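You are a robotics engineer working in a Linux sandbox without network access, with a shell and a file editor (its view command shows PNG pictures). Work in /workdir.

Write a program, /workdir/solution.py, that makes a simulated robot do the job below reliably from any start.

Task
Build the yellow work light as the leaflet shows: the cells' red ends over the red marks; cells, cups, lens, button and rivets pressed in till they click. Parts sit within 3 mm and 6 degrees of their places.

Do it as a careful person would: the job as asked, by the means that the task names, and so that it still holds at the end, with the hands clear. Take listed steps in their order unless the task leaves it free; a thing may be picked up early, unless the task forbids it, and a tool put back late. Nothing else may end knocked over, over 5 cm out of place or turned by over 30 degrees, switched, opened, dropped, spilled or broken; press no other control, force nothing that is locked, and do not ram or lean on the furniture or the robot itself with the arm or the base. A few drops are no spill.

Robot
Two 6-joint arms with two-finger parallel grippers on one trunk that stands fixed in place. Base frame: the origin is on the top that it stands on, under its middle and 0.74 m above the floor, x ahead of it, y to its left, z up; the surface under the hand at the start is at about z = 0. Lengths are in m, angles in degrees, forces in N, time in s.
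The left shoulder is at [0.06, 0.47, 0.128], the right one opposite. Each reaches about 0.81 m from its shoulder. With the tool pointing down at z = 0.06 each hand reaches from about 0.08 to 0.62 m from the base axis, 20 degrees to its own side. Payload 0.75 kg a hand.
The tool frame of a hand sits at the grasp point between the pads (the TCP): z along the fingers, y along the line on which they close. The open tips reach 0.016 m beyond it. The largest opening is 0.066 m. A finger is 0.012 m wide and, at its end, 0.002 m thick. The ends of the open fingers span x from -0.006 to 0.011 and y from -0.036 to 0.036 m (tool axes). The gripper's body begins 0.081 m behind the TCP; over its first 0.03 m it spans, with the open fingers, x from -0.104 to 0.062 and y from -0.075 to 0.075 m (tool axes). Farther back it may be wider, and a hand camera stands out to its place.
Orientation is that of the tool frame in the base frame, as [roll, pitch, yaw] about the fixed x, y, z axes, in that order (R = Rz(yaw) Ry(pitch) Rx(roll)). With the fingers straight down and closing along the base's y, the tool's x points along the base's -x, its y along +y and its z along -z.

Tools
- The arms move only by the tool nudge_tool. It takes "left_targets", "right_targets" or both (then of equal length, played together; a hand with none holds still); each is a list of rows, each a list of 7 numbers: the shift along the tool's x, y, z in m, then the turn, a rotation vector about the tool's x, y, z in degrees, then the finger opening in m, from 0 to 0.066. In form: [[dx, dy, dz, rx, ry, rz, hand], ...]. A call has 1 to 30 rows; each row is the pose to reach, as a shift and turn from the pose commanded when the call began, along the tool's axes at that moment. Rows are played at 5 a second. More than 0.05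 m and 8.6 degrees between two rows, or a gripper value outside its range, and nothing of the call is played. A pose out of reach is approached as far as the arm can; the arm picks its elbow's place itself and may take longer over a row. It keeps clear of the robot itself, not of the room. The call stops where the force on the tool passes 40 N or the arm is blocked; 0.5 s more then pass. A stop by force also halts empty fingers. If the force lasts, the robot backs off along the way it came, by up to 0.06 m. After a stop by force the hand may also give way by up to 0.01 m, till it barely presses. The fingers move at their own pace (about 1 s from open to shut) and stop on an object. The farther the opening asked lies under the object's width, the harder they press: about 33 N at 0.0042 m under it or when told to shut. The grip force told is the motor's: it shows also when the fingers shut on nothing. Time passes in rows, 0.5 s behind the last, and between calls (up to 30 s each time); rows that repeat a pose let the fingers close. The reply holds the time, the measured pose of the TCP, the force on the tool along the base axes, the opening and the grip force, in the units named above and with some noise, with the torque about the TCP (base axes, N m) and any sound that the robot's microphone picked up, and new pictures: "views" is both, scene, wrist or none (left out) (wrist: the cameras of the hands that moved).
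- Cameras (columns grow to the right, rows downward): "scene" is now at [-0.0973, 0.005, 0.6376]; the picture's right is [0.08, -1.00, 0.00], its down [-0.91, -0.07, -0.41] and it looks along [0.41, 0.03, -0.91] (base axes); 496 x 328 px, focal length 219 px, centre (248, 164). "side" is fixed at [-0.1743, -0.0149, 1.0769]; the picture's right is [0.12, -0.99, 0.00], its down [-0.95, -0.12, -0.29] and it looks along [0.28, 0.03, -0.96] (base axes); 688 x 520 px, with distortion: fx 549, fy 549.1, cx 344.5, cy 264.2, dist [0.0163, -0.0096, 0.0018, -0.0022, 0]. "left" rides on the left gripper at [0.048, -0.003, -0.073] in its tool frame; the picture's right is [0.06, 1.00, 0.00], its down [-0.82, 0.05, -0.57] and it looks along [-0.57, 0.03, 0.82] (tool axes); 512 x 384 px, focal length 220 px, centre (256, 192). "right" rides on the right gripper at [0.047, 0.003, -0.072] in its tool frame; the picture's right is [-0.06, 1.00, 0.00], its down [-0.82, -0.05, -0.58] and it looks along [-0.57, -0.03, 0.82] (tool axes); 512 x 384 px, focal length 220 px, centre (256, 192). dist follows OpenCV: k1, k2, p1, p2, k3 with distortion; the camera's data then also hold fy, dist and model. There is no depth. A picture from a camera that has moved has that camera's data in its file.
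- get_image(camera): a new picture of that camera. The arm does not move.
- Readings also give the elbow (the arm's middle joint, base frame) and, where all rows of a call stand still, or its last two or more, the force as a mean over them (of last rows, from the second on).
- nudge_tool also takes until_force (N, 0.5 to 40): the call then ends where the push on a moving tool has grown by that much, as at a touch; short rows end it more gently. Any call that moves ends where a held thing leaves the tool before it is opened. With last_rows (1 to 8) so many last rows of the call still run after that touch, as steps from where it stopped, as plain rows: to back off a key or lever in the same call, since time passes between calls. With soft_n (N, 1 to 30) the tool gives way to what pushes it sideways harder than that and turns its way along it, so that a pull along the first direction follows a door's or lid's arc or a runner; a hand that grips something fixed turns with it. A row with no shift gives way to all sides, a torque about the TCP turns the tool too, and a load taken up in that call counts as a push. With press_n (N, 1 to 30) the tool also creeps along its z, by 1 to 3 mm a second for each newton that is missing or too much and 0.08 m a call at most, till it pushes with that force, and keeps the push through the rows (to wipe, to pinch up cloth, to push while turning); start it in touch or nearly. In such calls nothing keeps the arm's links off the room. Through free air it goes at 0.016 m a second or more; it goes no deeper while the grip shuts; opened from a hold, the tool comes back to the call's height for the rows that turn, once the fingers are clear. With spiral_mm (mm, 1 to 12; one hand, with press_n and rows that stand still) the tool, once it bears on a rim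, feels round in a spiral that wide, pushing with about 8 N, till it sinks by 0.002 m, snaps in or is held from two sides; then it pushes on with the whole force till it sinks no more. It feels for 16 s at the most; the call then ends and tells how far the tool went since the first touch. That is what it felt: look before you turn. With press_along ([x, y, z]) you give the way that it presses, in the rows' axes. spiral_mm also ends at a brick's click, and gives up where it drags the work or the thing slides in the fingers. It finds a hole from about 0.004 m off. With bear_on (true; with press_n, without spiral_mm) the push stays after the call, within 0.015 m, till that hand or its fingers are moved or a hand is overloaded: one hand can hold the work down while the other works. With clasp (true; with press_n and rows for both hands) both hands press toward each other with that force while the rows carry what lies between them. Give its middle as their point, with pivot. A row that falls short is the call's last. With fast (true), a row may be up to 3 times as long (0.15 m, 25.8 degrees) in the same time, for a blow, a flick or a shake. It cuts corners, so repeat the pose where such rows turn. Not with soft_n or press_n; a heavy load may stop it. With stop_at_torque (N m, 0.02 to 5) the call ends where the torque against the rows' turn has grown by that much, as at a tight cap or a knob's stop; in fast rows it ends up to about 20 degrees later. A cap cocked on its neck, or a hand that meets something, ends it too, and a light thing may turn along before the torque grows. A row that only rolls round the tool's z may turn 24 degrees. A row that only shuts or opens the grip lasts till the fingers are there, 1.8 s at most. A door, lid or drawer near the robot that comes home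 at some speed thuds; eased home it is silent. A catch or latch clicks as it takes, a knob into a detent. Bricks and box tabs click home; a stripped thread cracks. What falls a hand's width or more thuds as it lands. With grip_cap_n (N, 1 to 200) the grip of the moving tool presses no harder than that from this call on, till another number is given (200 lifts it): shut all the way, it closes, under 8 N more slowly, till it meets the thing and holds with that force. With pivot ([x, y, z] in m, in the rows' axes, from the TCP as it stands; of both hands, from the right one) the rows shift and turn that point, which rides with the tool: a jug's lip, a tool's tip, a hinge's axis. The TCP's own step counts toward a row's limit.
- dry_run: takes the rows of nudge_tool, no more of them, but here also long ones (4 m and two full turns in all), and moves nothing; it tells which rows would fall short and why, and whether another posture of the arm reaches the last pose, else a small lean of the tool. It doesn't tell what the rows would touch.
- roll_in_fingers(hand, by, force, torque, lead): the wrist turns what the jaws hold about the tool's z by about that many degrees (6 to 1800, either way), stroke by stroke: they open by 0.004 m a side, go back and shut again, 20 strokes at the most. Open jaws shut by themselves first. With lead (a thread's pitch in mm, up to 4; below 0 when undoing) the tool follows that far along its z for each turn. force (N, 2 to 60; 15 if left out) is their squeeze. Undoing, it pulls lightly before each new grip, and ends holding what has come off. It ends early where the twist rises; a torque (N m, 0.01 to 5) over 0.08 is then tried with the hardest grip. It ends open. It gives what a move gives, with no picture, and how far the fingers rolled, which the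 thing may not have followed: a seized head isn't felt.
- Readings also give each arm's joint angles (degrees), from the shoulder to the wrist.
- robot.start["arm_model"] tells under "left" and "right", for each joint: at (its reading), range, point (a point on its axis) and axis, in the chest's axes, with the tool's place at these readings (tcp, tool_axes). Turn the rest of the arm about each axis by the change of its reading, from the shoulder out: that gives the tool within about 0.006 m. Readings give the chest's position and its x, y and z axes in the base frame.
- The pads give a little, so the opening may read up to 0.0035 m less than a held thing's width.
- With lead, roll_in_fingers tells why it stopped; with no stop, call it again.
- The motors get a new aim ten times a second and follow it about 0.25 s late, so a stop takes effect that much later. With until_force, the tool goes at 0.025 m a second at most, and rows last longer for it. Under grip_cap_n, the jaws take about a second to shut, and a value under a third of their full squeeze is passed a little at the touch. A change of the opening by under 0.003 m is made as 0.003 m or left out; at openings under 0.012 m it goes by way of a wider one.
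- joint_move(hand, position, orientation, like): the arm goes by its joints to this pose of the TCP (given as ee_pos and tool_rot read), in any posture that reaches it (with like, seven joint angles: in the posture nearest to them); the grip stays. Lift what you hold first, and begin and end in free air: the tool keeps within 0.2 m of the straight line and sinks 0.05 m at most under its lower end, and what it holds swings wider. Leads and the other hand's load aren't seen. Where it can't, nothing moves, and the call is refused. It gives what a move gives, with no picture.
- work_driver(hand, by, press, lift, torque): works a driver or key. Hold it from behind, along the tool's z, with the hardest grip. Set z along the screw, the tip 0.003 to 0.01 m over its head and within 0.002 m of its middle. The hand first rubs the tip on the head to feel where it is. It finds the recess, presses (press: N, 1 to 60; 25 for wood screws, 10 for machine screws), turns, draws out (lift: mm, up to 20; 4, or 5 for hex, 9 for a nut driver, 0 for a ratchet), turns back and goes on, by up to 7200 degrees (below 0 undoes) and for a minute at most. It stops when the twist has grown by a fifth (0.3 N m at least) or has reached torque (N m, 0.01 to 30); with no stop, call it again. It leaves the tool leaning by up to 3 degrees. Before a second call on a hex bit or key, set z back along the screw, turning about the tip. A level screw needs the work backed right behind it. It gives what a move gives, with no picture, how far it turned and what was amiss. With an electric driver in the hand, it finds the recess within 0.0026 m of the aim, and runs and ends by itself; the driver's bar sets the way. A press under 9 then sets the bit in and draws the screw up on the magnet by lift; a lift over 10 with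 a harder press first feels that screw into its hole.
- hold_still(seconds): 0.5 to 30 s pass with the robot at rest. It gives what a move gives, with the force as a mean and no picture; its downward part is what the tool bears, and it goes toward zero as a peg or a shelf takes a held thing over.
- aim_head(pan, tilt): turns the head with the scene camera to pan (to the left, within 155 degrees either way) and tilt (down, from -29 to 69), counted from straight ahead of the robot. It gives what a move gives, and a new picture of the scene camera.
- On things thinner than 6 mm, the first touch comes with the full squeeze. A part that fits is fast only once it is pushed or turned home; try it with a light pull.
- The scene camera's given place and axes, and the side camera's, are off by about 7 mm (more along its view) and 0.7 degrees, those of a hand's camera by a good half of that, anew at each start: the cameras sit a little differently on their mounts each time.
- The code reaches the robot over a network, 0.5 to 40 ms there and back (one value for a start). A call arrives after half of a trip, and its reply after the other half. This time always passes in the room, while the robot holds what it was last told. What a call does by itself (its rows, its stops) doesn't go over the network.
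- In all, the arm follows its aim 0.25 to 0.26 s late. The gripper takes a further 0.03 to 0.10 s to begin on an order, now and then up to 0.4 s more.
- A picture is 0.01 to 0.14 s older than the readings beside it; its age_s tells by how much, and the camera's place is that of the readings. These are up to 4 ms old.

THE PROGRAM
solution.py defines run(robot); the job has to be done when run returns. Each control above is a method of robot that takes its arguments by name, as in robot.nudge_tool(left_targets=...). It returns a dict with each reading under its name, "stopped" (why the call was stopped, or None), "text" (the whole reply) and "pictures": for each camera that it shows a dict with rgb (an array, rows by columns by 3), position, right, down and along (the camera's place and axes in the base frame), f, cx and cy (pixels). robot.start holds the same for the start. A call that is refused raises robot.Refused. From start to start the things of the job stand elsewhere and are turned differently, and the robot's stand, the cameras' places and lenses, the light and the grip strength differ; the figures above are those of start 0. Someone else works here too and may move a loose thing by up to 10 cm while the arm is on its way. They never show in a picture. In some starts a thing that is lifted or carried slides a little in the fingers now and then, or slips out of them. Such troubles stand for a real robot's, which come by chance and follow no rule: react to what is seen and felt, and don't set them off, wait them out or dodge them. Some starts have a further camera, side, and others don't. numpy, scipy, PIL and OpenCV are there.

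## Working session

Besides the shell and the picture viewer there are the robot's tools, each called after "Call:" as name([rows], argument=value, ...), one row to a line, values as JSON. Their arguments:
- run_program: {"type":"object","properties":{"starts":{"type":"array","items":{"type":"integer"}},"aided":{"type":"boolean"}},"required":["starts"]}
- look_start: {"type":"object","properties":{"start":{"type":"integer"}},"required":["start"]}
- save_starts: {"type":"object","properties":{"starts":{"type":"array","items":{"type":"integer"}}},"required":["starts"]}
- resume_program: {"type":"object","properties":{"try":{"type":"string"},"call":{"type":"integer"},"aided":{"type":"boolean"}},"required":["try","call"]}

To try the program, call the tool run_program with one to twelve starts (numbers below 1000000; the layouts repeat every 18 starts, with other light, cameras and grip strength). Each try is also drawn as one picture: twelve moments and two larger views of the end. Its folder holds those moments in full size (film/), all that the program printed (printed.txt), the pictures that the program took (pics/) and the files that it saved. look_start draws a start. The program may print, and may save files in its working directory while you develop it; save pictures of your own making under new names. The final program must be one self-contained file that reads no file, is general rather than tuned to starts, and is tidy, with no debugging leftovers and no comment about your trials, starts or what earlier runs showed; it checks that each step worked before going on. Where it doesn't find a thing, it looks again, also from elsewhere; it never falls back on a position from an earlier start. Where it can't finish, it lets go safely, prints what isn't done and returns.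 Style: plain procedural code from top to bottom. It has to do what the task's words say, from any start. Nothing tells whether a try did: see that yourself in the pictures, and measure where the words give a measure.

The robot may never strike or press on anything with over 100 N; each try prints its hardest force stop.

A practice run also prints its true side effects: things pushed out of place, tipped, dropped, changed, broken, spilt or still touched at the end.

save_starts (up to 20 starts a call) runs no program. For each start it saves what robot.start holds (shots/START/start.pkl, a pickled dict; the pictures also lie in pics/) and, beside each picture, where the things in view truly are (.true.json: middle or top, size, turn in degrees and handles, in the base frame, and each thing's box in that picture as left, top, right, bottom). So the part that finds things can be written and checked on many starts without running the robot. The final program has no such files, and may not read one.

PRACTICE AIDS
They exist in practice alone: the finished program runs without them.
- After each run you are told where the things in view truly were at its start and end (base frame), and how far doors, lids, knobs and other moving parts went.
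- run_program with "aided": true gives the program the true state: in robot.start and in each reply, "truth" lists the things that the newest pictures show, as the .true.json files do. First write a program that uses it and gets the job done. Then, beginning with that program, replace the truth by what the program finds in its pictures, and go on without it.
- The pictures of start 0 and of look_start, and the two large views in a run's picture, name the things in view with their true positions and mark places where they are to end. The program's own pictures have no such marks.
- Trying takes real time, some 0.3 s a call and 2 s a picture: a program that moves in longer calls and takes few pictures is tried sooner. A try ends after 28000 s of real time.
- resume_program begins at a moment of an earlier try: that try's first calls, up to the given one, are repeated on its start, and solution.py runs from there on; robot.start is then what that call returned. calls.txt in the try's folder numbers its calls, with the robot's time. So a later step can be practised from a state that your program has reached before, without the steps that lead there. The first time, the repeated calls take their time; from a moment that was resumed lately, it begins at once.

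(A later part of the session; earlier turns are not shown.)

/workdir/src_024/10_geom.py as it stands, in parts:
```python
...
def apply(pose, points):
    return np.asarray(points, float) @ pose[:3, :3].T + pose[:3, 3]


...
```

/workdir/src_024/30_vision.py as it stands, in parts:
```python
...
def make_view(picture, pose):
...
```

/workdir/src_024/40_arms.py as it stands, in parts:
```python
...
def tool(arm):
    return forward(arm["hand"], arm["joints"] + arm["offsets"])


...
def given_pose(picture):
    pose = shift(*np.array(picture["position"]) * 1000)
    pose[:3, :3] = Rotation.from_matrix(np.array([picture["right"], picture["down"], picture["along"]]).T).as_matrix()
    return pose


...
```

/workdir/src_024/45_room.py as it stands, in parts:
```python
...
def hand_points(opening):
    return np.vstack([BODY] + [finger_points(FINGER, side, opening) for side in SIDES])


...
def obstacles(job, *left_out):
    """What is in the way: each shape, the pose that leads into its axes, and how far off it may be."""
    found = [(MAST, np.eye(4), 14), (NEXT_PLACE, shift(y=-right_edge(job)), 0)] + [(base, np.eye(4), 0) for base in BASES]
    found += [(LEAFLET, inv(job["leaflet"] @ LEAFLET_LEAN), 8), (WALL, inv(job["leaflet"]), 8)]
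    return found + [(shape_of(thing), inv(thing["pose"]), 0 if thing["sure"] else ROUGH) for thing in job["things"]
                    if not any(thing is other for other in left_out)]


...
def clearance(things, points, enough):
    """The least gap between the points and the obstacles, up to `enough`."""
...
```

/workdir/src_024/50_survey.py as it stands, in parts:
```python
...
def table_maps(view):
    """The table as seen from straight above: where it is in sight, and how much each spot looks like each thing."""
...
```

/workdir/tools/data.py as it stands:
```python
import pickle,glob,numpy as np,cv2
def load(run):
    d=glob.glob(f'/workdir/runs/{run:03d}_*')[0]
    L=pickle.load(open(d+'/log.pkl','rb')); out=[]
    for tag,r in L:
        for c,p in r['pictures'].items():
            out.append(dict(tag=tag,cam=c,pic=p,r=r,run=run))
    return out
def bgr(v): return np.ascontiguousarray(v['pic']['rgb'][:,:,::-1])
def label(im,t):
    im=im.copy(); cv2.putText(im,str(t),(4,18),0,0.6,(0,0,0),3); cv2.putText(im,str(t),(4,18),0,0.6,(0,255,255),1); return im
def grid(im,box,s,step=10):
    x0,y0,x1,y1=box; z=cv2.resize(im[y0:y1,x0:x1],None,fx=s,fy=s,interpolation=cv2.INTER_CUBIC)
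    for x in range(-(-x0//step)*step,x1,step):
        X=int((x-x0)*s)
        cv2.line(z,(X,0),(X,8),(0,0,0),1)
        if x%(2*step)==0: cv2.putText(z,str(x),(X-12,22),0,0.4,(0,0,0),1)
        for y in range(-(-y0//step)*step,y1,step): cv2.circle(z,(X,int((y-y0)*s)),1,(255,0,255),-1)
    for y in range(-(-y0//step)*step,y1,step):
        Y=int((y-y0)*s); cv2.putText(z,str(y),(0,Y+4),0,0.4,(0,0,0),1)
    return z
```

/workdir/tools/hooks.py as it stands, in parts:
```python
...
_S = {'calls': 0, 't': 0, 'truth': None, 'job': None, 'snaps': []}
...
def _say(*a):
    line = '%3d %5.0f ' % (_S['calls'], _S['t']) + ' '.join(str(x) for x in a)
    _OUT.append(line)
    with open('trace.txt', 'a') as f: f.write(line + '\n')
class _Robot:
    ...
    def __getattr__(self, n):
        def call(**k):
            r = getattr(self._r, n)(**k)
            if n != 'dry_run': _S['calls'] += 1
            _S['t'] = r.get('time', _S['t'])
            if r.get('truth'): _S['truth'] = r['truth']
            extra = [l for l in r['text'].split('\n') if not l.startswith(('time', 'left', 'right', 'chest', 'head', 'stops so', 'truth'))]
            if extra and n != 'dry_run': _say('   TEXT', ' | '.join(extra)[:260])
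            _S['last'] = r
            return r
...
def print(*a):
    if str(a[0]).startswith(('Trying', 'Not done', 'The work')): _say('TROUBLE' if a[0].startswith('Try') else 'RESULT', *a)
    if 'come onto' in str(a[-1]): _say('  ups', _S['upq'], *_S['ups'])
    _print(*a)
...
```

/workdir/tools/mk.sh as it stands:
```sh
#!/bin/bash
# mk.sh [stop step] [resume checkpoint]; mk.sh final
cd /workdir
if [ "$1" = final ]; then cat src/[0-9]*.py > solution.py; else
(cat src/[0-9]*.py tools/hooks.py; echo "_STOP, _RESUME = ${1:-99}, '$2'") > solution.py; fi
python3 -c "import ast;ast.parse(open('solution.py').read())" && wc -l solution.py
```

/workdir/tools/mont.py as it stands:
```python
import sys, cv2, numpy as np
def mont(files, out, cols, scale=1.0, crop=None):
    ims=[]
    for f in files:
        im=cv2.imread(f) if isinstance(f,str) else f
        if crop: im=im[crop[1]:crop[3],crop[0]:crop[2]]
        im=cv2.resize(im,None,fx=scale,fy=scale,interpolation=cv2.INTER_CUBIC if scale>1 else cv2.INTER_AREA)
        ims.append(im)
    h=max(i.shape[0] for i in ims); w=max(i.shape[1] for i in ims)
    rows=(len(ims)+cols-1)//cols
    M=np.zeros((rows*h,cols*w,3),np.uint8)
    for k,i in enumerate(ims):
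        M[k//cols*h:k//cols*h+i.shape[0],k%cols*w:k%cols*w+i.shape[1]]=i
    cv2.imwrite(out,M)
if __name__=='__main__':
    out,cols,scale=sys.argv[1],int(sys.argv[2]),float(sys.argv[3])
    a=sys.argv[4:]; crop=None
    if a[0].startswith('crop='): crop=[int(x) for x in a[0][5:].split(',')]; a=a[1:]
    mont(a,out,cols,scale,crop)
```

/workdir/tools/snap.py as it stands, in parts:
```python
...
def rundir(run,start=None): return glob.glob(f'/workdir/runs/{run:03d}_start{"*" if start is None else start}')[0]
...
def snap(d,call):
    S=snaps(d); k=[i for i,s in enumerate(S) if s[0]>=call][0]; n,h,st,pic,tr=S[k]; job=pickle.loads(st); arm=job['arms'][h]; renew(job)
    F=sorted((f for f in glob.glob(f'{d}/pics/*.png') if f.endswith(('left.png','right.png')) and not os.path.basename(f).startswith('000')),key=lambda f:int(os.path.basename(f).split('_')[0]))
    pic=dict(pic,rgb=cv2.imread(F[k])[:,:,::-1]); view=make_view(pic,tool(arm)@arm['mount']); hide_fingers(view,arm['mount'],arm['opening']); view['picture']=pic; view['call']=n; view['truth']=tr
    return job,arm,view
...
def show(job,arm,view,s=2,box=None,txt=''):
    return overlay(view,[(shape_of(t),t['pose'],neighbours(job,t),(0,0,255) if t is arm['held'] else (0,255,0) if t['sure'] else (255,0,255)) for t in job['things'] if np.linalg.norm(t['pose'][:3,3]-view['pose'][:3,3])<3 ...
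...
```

```bash
cd /workdir; cat > exp/z107.py <<'EOF'
import sys
__name__='x'
exec(open('/workdir/tools/snap.py').read())
d=rundir(24,107); ims=[]
for c in (407,411,414,429,434,452,467,479,483):
    job,arm,view=snap(d,c); ims.append(show(job,arm,view,3,(166,90,346,250)))
mont(ims,'/workdir/v/a.png',3)
job,arm,view=snap(d,483); print([t for t in (view['truth']['things'] if isinstance(view['truth'],dict) else view['truth']) if 'button' in t['name']])
for c in (407,414,429,434,452,467):
    job,arm,view=snap(d,c); print(c,[(t['centre'],t['tilt'],t['yaw']) for t in (view['truth']['things'] if isinstance(view['truth'],dict) else view['truth']) if 'button' in t['name']])
EOF
python3 exp/z107.py
```

```text
[{'name': 'rubber button', 'centre': [0.498, 0.228, 0.01], 'size': [0.016, 0.016, 0.018], 'yaw': -165.0, 'tilt': 71, 'foot_top_z': [-0.004, 0.023]}]
407 [([0.494, 0.252, 0.03], 0, -136.0)]
414 [([0.149, -0.061, 0.062], 0, -75.0)]
429 [([0.166, -0.072, 0.121], 4, -75.0)]
434 [([0.151, -0.063, 0.06], 0, -74.0)]
452 [([0.151, -0.063, 0.058], 1, -73.0)]
467 [([0.498, 0.245, 0.037], 2, -136.0)]
```

View /workdir/v/a.png

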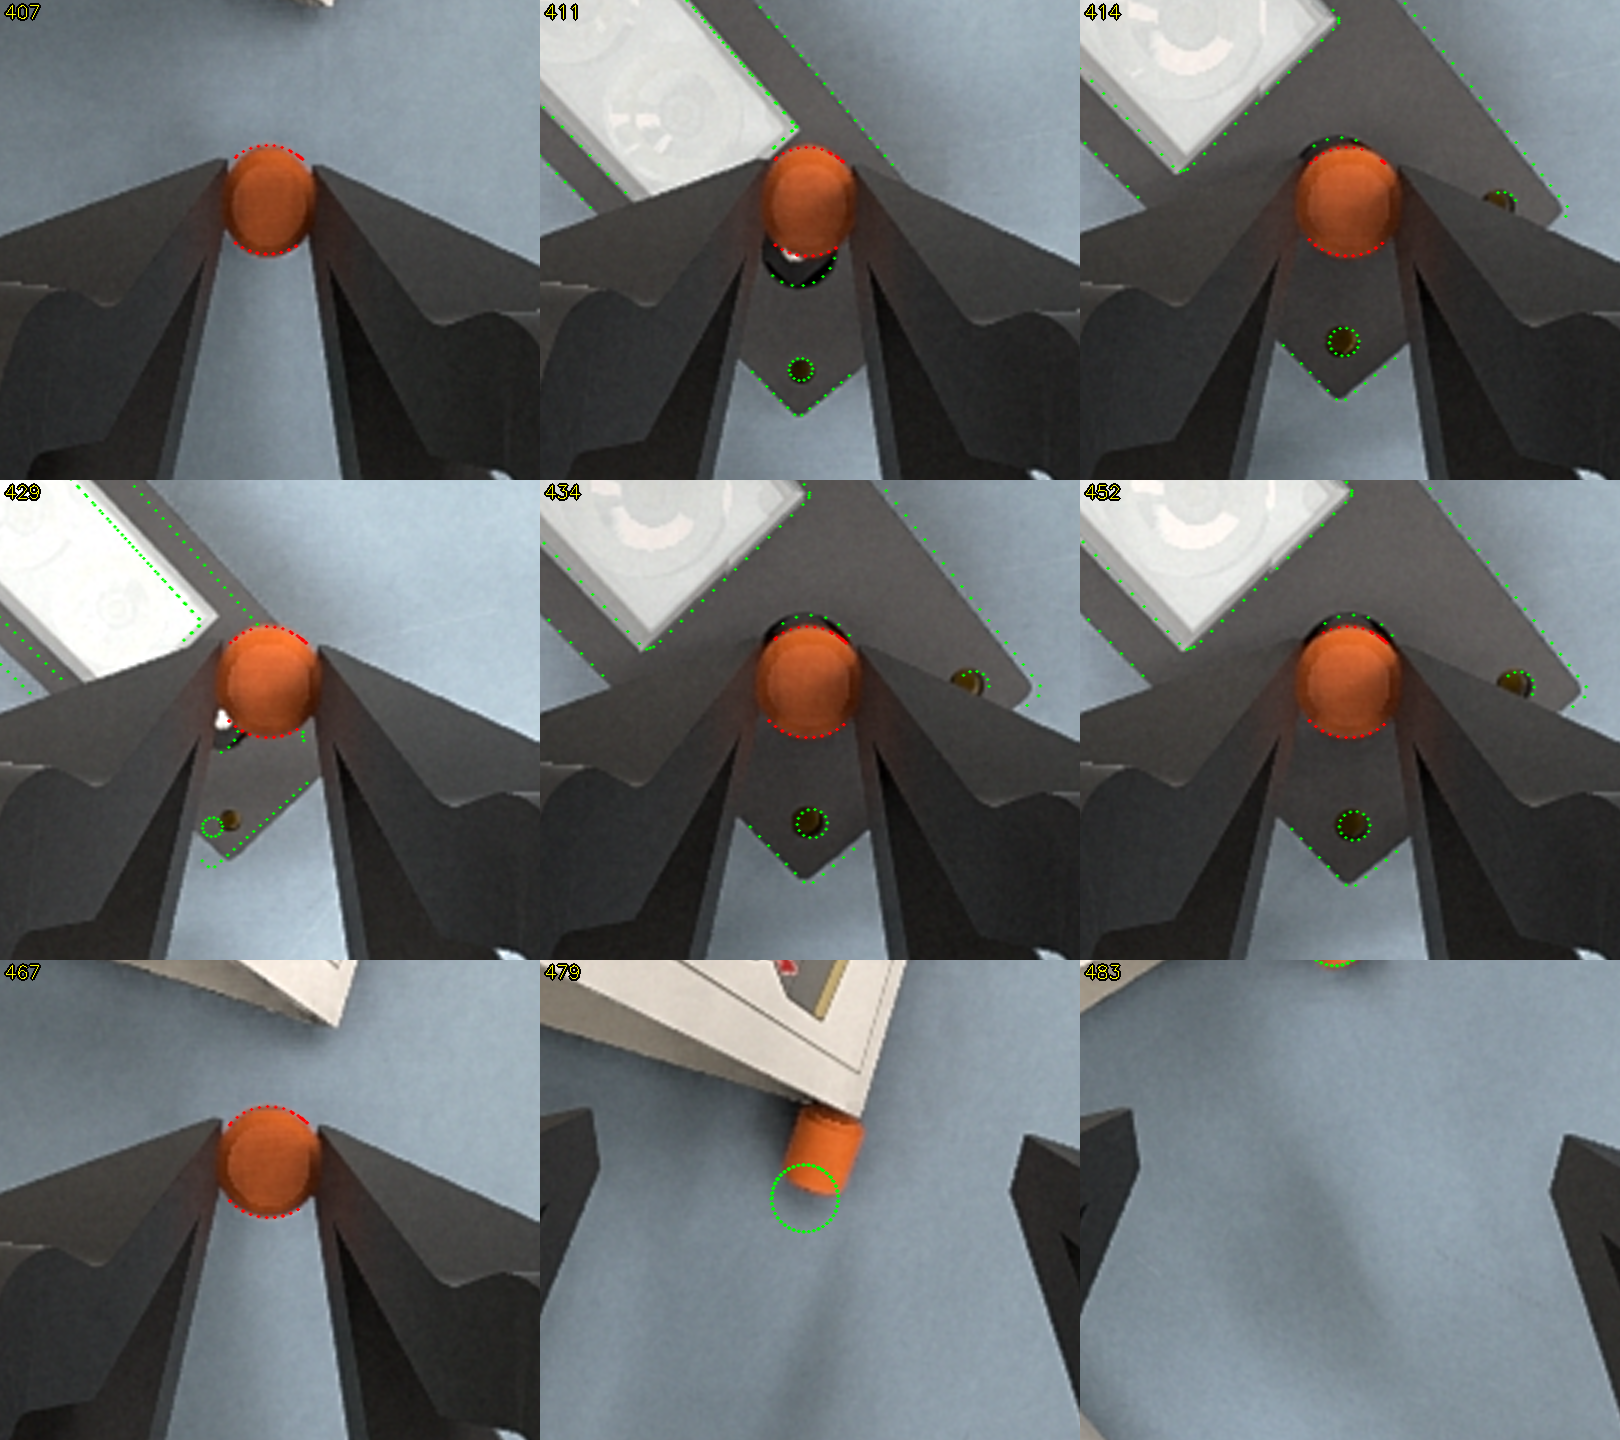

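```bash
cd /workdir; head -c 600 runs/024_start107/calls.txt; echo; sed -n '440,462p' runs/024_start107/calls.txt | cut -c1-260; cat > exp/z107b.py <<'EOF'
import sys
__name__='x'
exec(open('/workdir/tools/snap.py').read())
d=rundir(24,107)
job,arm,view=snap(d,414); print(arm['joints'],arm['aim'],arm['offsets'],arm['posture'],arm['elbow']); print(clearance(obstacles(job)[:1],apply(tool(arm),hand_points(15)),100))
EOF
python3 exp/z107b.py; grep -h " press " runs/02[1-4]_*/trace.txt | awk '{n=split($NF,a,/[,\/]/); if (a[3]>3) print}' | wc -l;  grep " press " runs/02[1-4]_*/trace.txt | awk '{n=split($NF,a,/[,\/]/); if (a[3]>3) print}' | cut -c1-200
```

```text
1 0.9 s nudge_tool
2 1.7 s joint_move
3 5.6 s nudge_tool
4 6.5 s nudge_tool
5 7.3 s joint_move
6 10.0 s nudge_tool
7 11.1 s aim_head
8 20.5 s nudge_tool
9 21.2 s nudge_tool
10 22.1 s nudge_tool
11 28.0 s nudge_tool
12 31.9 s nudge_tool
13 32.6 s nudge_tool
14 36.4 s nudge_tool
15 37.1 s nudge_tool
16 42.4 s nudge_tool
17 43.1 s nudge_tool
18 47.9 s nudge_tool
19 48.6 s nudge_tool
20 52.5 s nudge_tool
21 53.2 s nudge_tool
22 56.0 s nudge_tool
23 56.7 s nudge_tool
24 61.1 s nudge_tool
25 62.1 s aim_head
26 67.8 s nudge_tool
27 68.5 s nudge_tool
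28 74.0 s nudge_tool
29 76.3 s nudge_tool
30 77.0 s
440 735.9 s nudge_tool
441 736.6 s nudge_tool
442 739.2 s nudge_tool
443 741.6 s nudge_tool
444 742.3 s nudge_tool
445 744.7 s nudge_tool
446 747.0 s nudge_tool
447 749.3 s nudge_tool
448 750.7 s nudge_tool
449 752.0 s nudge_tool
450 753.3 s nudge_tool
451 754.6 s nudge_tool
452 755.4 s nudge_tool
453 756.1 s nudge_tool
454 756.8 s nudge_tool
455 757.5 s nudge_tool
456 758.4 s nudge_tool
457 759.4 s nudge_tool
458 761.6 s nudge_tool
459 762.3 s nudge_tool
460 763.5 s nudge_tool
461 764.3 s joint_move
462 767.2 s nudge_tool
[-88.06  35.18  69.71  20.23  70.58  96.44] [-87.91  34.67  69.89  20.57  70.44  96.02] [ 0.24  0.05 -0.42 -0.02  0.39  4.19] [88.0, 35.2, 0.0, 69.7, -20.2, 70.6, -96.5] [ 67.9 249.1 339.1]
6.182439697548062
2
runs/024_start107/trace.txt:426   758   press 0.0,-0.1,0.0/11 0.0,-0.2,0.0/11 0.1,-0.2,0.0/11 0.1,-0.3,0.0/11 2.2,-9.3,19.1/-4
runs/024_start107/trace.txt:462   808   press 0.1,-0.0,-0.2/14 0.1,0.1,-0.3/18 0.2,0.1,-0.2/19 0.3,0.2,-0.2/18 1.1,-1.5,5.1/-7
```

```bash
cd /workdir; awk '$2>700 && $2<716' runs/024_start107/calls.txt; python3 - <<'EOF'
s=open('/workdir/tools/hooks.py').read()
s=s.replace("""            _S['t'] = r.get('time', _S['t'])
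""","""            if n == 'nudge_tool' and not r['stopped'] and r['time'] - _S['t'] < 0.2 * len(k.get('left_targets') or k.get('right_targets')) + 0.4:
                _say('   SHORT', len(k.get('left_targets') or k.get('right_targets')), '%.1f' % (r['time'] - _S['t']), [x for x in r if not x.startswith(('left_', 'right_'))], [l[:300] for l in r['text'].split('\\n') if not l.startswith(('time', 'left_', 'right_', 'chest', 'head', 'truth'))])
            _S['t'] = r.get('time', _S['t'])
""")
open('/workdir/tools/hooks.py','w').write(s)
EOF
tools/mk.sh 11 /workdir/runs/024_start107/ck_397.pkl; ls runs/024_start107/ck_39*
```

```text
422 701.1 s nudge_tool
423 702.1 s nudge_tool
424 703.2 s nudge_tool
425 704.5 s nudge_tool
426 705.8 s nudge_tool
427 706.5 s nudge_tool
428 710.8 s nudge_tool
429 711.5 s nudge_tool
430 715.4 s nudge_tool
2106 solution.py
runs/024_start107/ck_397.pkl
```

Call:
resume_program(try="024_start107", call=427, aided=true)

```text
start 107: the program ran to its end; ended at 1352 s after 310 calls; force stops 0; side effects: none; picture: runs/025_start107/film.png
truly, at the start (base frame, m): work light back middle [0.279, -0.048, 0.022], turned 85.0 degrees; switch board middle [0.361, 0.227, 0.012], turned 62.0 degrees; lamp strip middle [0.114, -0.25, 0.006], turned 2.0 degrees; work light front middle [0.421, -0.332, 0.017], turned 3.0 degrees; lithium cell middle [0.071, 0.325, 0.009], turned 39.0 degrees; lithium cell middle [0.491, 0.301, 0.009], turned -162.0 degrees; beam cup middle [0.366, -0.23, 0.008], turned -142.0 degrees; beam cup middle [0.253, 0.111, 0.008], turned 29.0 degrees; beam cup middle [0.365, -0.019, 0.008], turned -176.0 degrees; beam cup middle [0.298, -0.204, 0.008], turned 1.0 degrees; bar lens middle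 [0.423, 0.105, 0.006], turned -68.0 degrees; rubber button middle [0.494, 0.252, 0.009], turned -136.0 degrees; push rivet middle [0.346, 0.101, 0.006], turned 20.0 degrees; push rivet middle [0.334, 0.324, 0.006], turned 91.0 degrees; push rivet middle [0.144, 0.077, 0.006], turned 43.0 degrees; push rivet middle [0.129, 0.178, 0.006], turned 125.0 degrees
truly, at the end (base frame, m): work light back middle [0.216, -0.025, 0.022], turned -148.0 degrees; switch board middle [0.154, -0.065, 0.034], turned 33.0 degrees; lamp strip middle [0.231, -0.015, 0.025], turned -148.0 degrees; work light front middle [0.216, -0.025, 0.031], turned -148.0 degrees; lithium cell middle [0.266, 0.007, 0.014], turned -147.0 degrees; lithium cell middle [0.204, -0.032, 0.013], turned -148.0 degrees; beam cup middle [0.245, -0.006, 0.036], turned -139.0 degrees; beam cup middle [0.216, -0.024, 0.036], turned -28.0 degrees; beam cup middle [0.187, -0.042, 0.036], turned -24.0 degrees; beam cup middle [0.274, 0.012, 0.036], turned -11.0 degrees; bar lens middle [0.23, -0.016, 0.051], turned 32.0 degrees; rubber button middle [0.499, 0.228, 0.01], turned -165.0 degrees; push rivet middle [0.346, 0.101, 0.006], turned 20.0 degrees; push rivet middle [0.334, 0.324, 0.006], turned 91.0 degrees; push rivet middle [0.144, 0.077, 0.006], turned 43.0 degrees; push rivet middle [0.129, 0.178, 0.006], turned 125.0 degrees
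Trying again: the button does not go in
Trying again: no button is in sight
Trying again: no button is in sight
Trying again: no button is in sight
Trying again: no button is in sight
Trying again: no button is in sight
Trying again: no button is in sight
707  1352 END cpu 61
```

```bash
cd /workdir; grep -E "SHORT|press" runs/025_start107/trace.txt | cut -c1-600 | head -12
```

```text
425   759    SHORT 3 0.7 ['stopped', 'text', 'time', 'left hand out of reach, approached as far as the arm can', "left joints allow a turn about the tool's z of", 'chest position', 'chest axes', 'head pan, tilt', 'truth', 'pictures'] ["left hand out of reach, approached as far as the arm can: row 1 (row 1: the arm would meet the robot's body; short by 0.006 m and 1.0 degrees)", "left joints allow a turn about the tool's z of: [0.0, -270.0]"]
426   760    SHORT 3 0.7 ['stopped', 'text', 'time', 'left hand out of reach, approached as far as the arm can', "left joints allow a turn about the tool's z of", 'chest position', 'chest axes', 'head pan, tilt', 'truth', 'pictures'] ["left hand out of reach, approached as far as the arm can: row 1 (row 1: the arm would meet the robot's body; short by 0.005 m and 1.0 degrees)", "left joints allow a turn about the tool's z of: [0.0, -270.0]"]
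427   760    SHORT 3 0.7 ['stopped', 'text', 'time', 'left hand out of reach, approached as far as the arm can', "left joints allow a turn about the tool's z of", 'chest position', 'chest axes', 'head pan, tilt', 'truth', 'pictures'] ["left hand out of reach, approached as far as the arm can: row 1 (row 1: the arm would meet the robot's body; short by 0.005 m and 1.0 degrees)", "left joints allow a turn about the tool's z of: [0.0, -270.0]"]
428   761    SHORT 3 0.8 ['stopped', 'text', 'time', 'left hand out of reach, approached as far as the arm can', "left joints allow a turn about the tool's z of", 'chest position', 'chest axes', 'head pan, tilt', 'truth', 'pictures'] ["left hand out of reach, approached as far as the arm can: row 1 (row 1: the arm would meet the robot's body; short by 0.005 m and 1.0 degrees)", "left joints allow a turn about the tool's z of: [0.0, -270.0]"]
429   763   press -0.0,-0.0,-0.0/5 -0.0,-0.0,-0.0/4 -0.0,-0.0,-0.0/5 0.0,-0.1,-0.0/5 2.5,-8.5,23.3/-5
443   782    SHORT 3 0.7 ['stopped', 'text', 'time', 'left hand out of reach, approached as far as the arm can', "left joints allow a turn about the tool's z of", 'chest position', 'chest axes', 'head pan, tilt', 'truth', 'pictures'] ["left hand out of reach, approached as far as the arm can: row 1 (row 1: the arm would meet the robot's body; short by 0.004 m and 1.0 degrees)", "left joints allow a turn about the tool's z of: [0.0, -270.0]"]
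444   783    SHORT 3 0.7 ['stopped', 'text', 'time', 'left hand out of reach, approached as far as the arm can', "left joints allow a turn about the tool's z of", 'chest position', 'chest axes', 'head pan, tilt', 'truth', 'pictures'] ["left hand out of reach, approached as far as the arm can: row 1 (row 1: the arm would meet the robot's body; short by 0.005 m and 1.0 degrees)", "left joints allow a turn about the tool's z of: [0.0, -270.0]"]
445   783    SHORT 3 0.7 ['stopped', 'text', 'time', 'left hand out of reach, approached as far as the arm can', "left joints allow a turn about the tool's z of", 'chest position', 'chest axes', 'head pan, tilt', 'truth', 'pictures'] ["left hand out of reach, approached as far as the arm can: row 1 (row 1: the arm would meet the robot's body; short by 0.005 m and 1.0 degrees)", "left joints allow a turn about the tool's z of: [0.0, -270.0]"]
446   785   press 0.0,0.0,-0.1/12 -0.0,0.0,-0.2/15 0.1,0.0,-0.1/16 0.1,0.0,-0.1/15 0.9,-4.7,12.1/-6
461   805    SHORT 3 0.7 ['stopped', 'text', 'time', 'left hand out of reach, approached as far as the arm can', "left joints allow a turn about the tool's z of", 'chest position', 'chest axes', 'head pan, tilt', 'truth', 'pictures'] ["left hand out of reach, approached as far as the arm can: row 1 (row 1: the arm would meet the robot's body; short by 0.005 m and 1.0 degrees)", "left joints allow a turn about the tool's z of: [0.0, -260.0]"]
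462   806    SHORT 3 0.7 ['stopped', 'text', 'time', 'left hand out of reach, approached as far as the arm can', "left joints allow a turn about the tool's z of", 'chest position', 'chest axes', 'head pan, tilt', 'truth', 'pictures'] ["left hand out of reach, approached as far as the arm can: row 1 (row 1: the arm would meet the robot's body; short by 0.005 m and 1.0 degrees)", "left joints allow a turn about the tool's z of: [0.0, -260.0]"]
463   808   press -0.0,-0.0,-0.0/13 -0.0,0.1,-0.1/15 -0.0,0.1,-0.1/14 -0.0,0.1,-0.1/15 0.9,-4.6,9.6/-6
```

```bash
cd /workdir; ls runs/024_start103/pics | head -8; cat > exp/z103.py <<'EOF'
import sys,json
__name__='x'
exec(open('/workdir/tools/snap.py').read())
def sv(f):
    j=json.load(open(f[:-4]+'.json')); j['rgb']=cv2.imread(f)[:,:,::-1]
    if 'f' not in j: print(j.keys())
    return make_view(j,given_pose(j))
if len(sys.argv)==1:
    f=sorted(glob.glob('/workdir/runs/024_start103/pics/*scene.png'))[1]; v=sv(f); seen,maps=table_maps(v)
    a=cv2.resize(cv2.imread(f),None,fx=1.6,fy=1.6); b=np.uint8(np.dstack([maps['mat'],maps['leaflet'],maps['leaflet']])[::-1,::-1]*255)
    mont([a,cv2.resize(b,(794,525))],'/workdir/v/a.png',2)
EOF
python3 exp/z103.py
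```

```text
000_left.json
000_left.png
000_right.json
000_right.png
000_scene.json
000_scene.png
000_side.json
000_side.png
```

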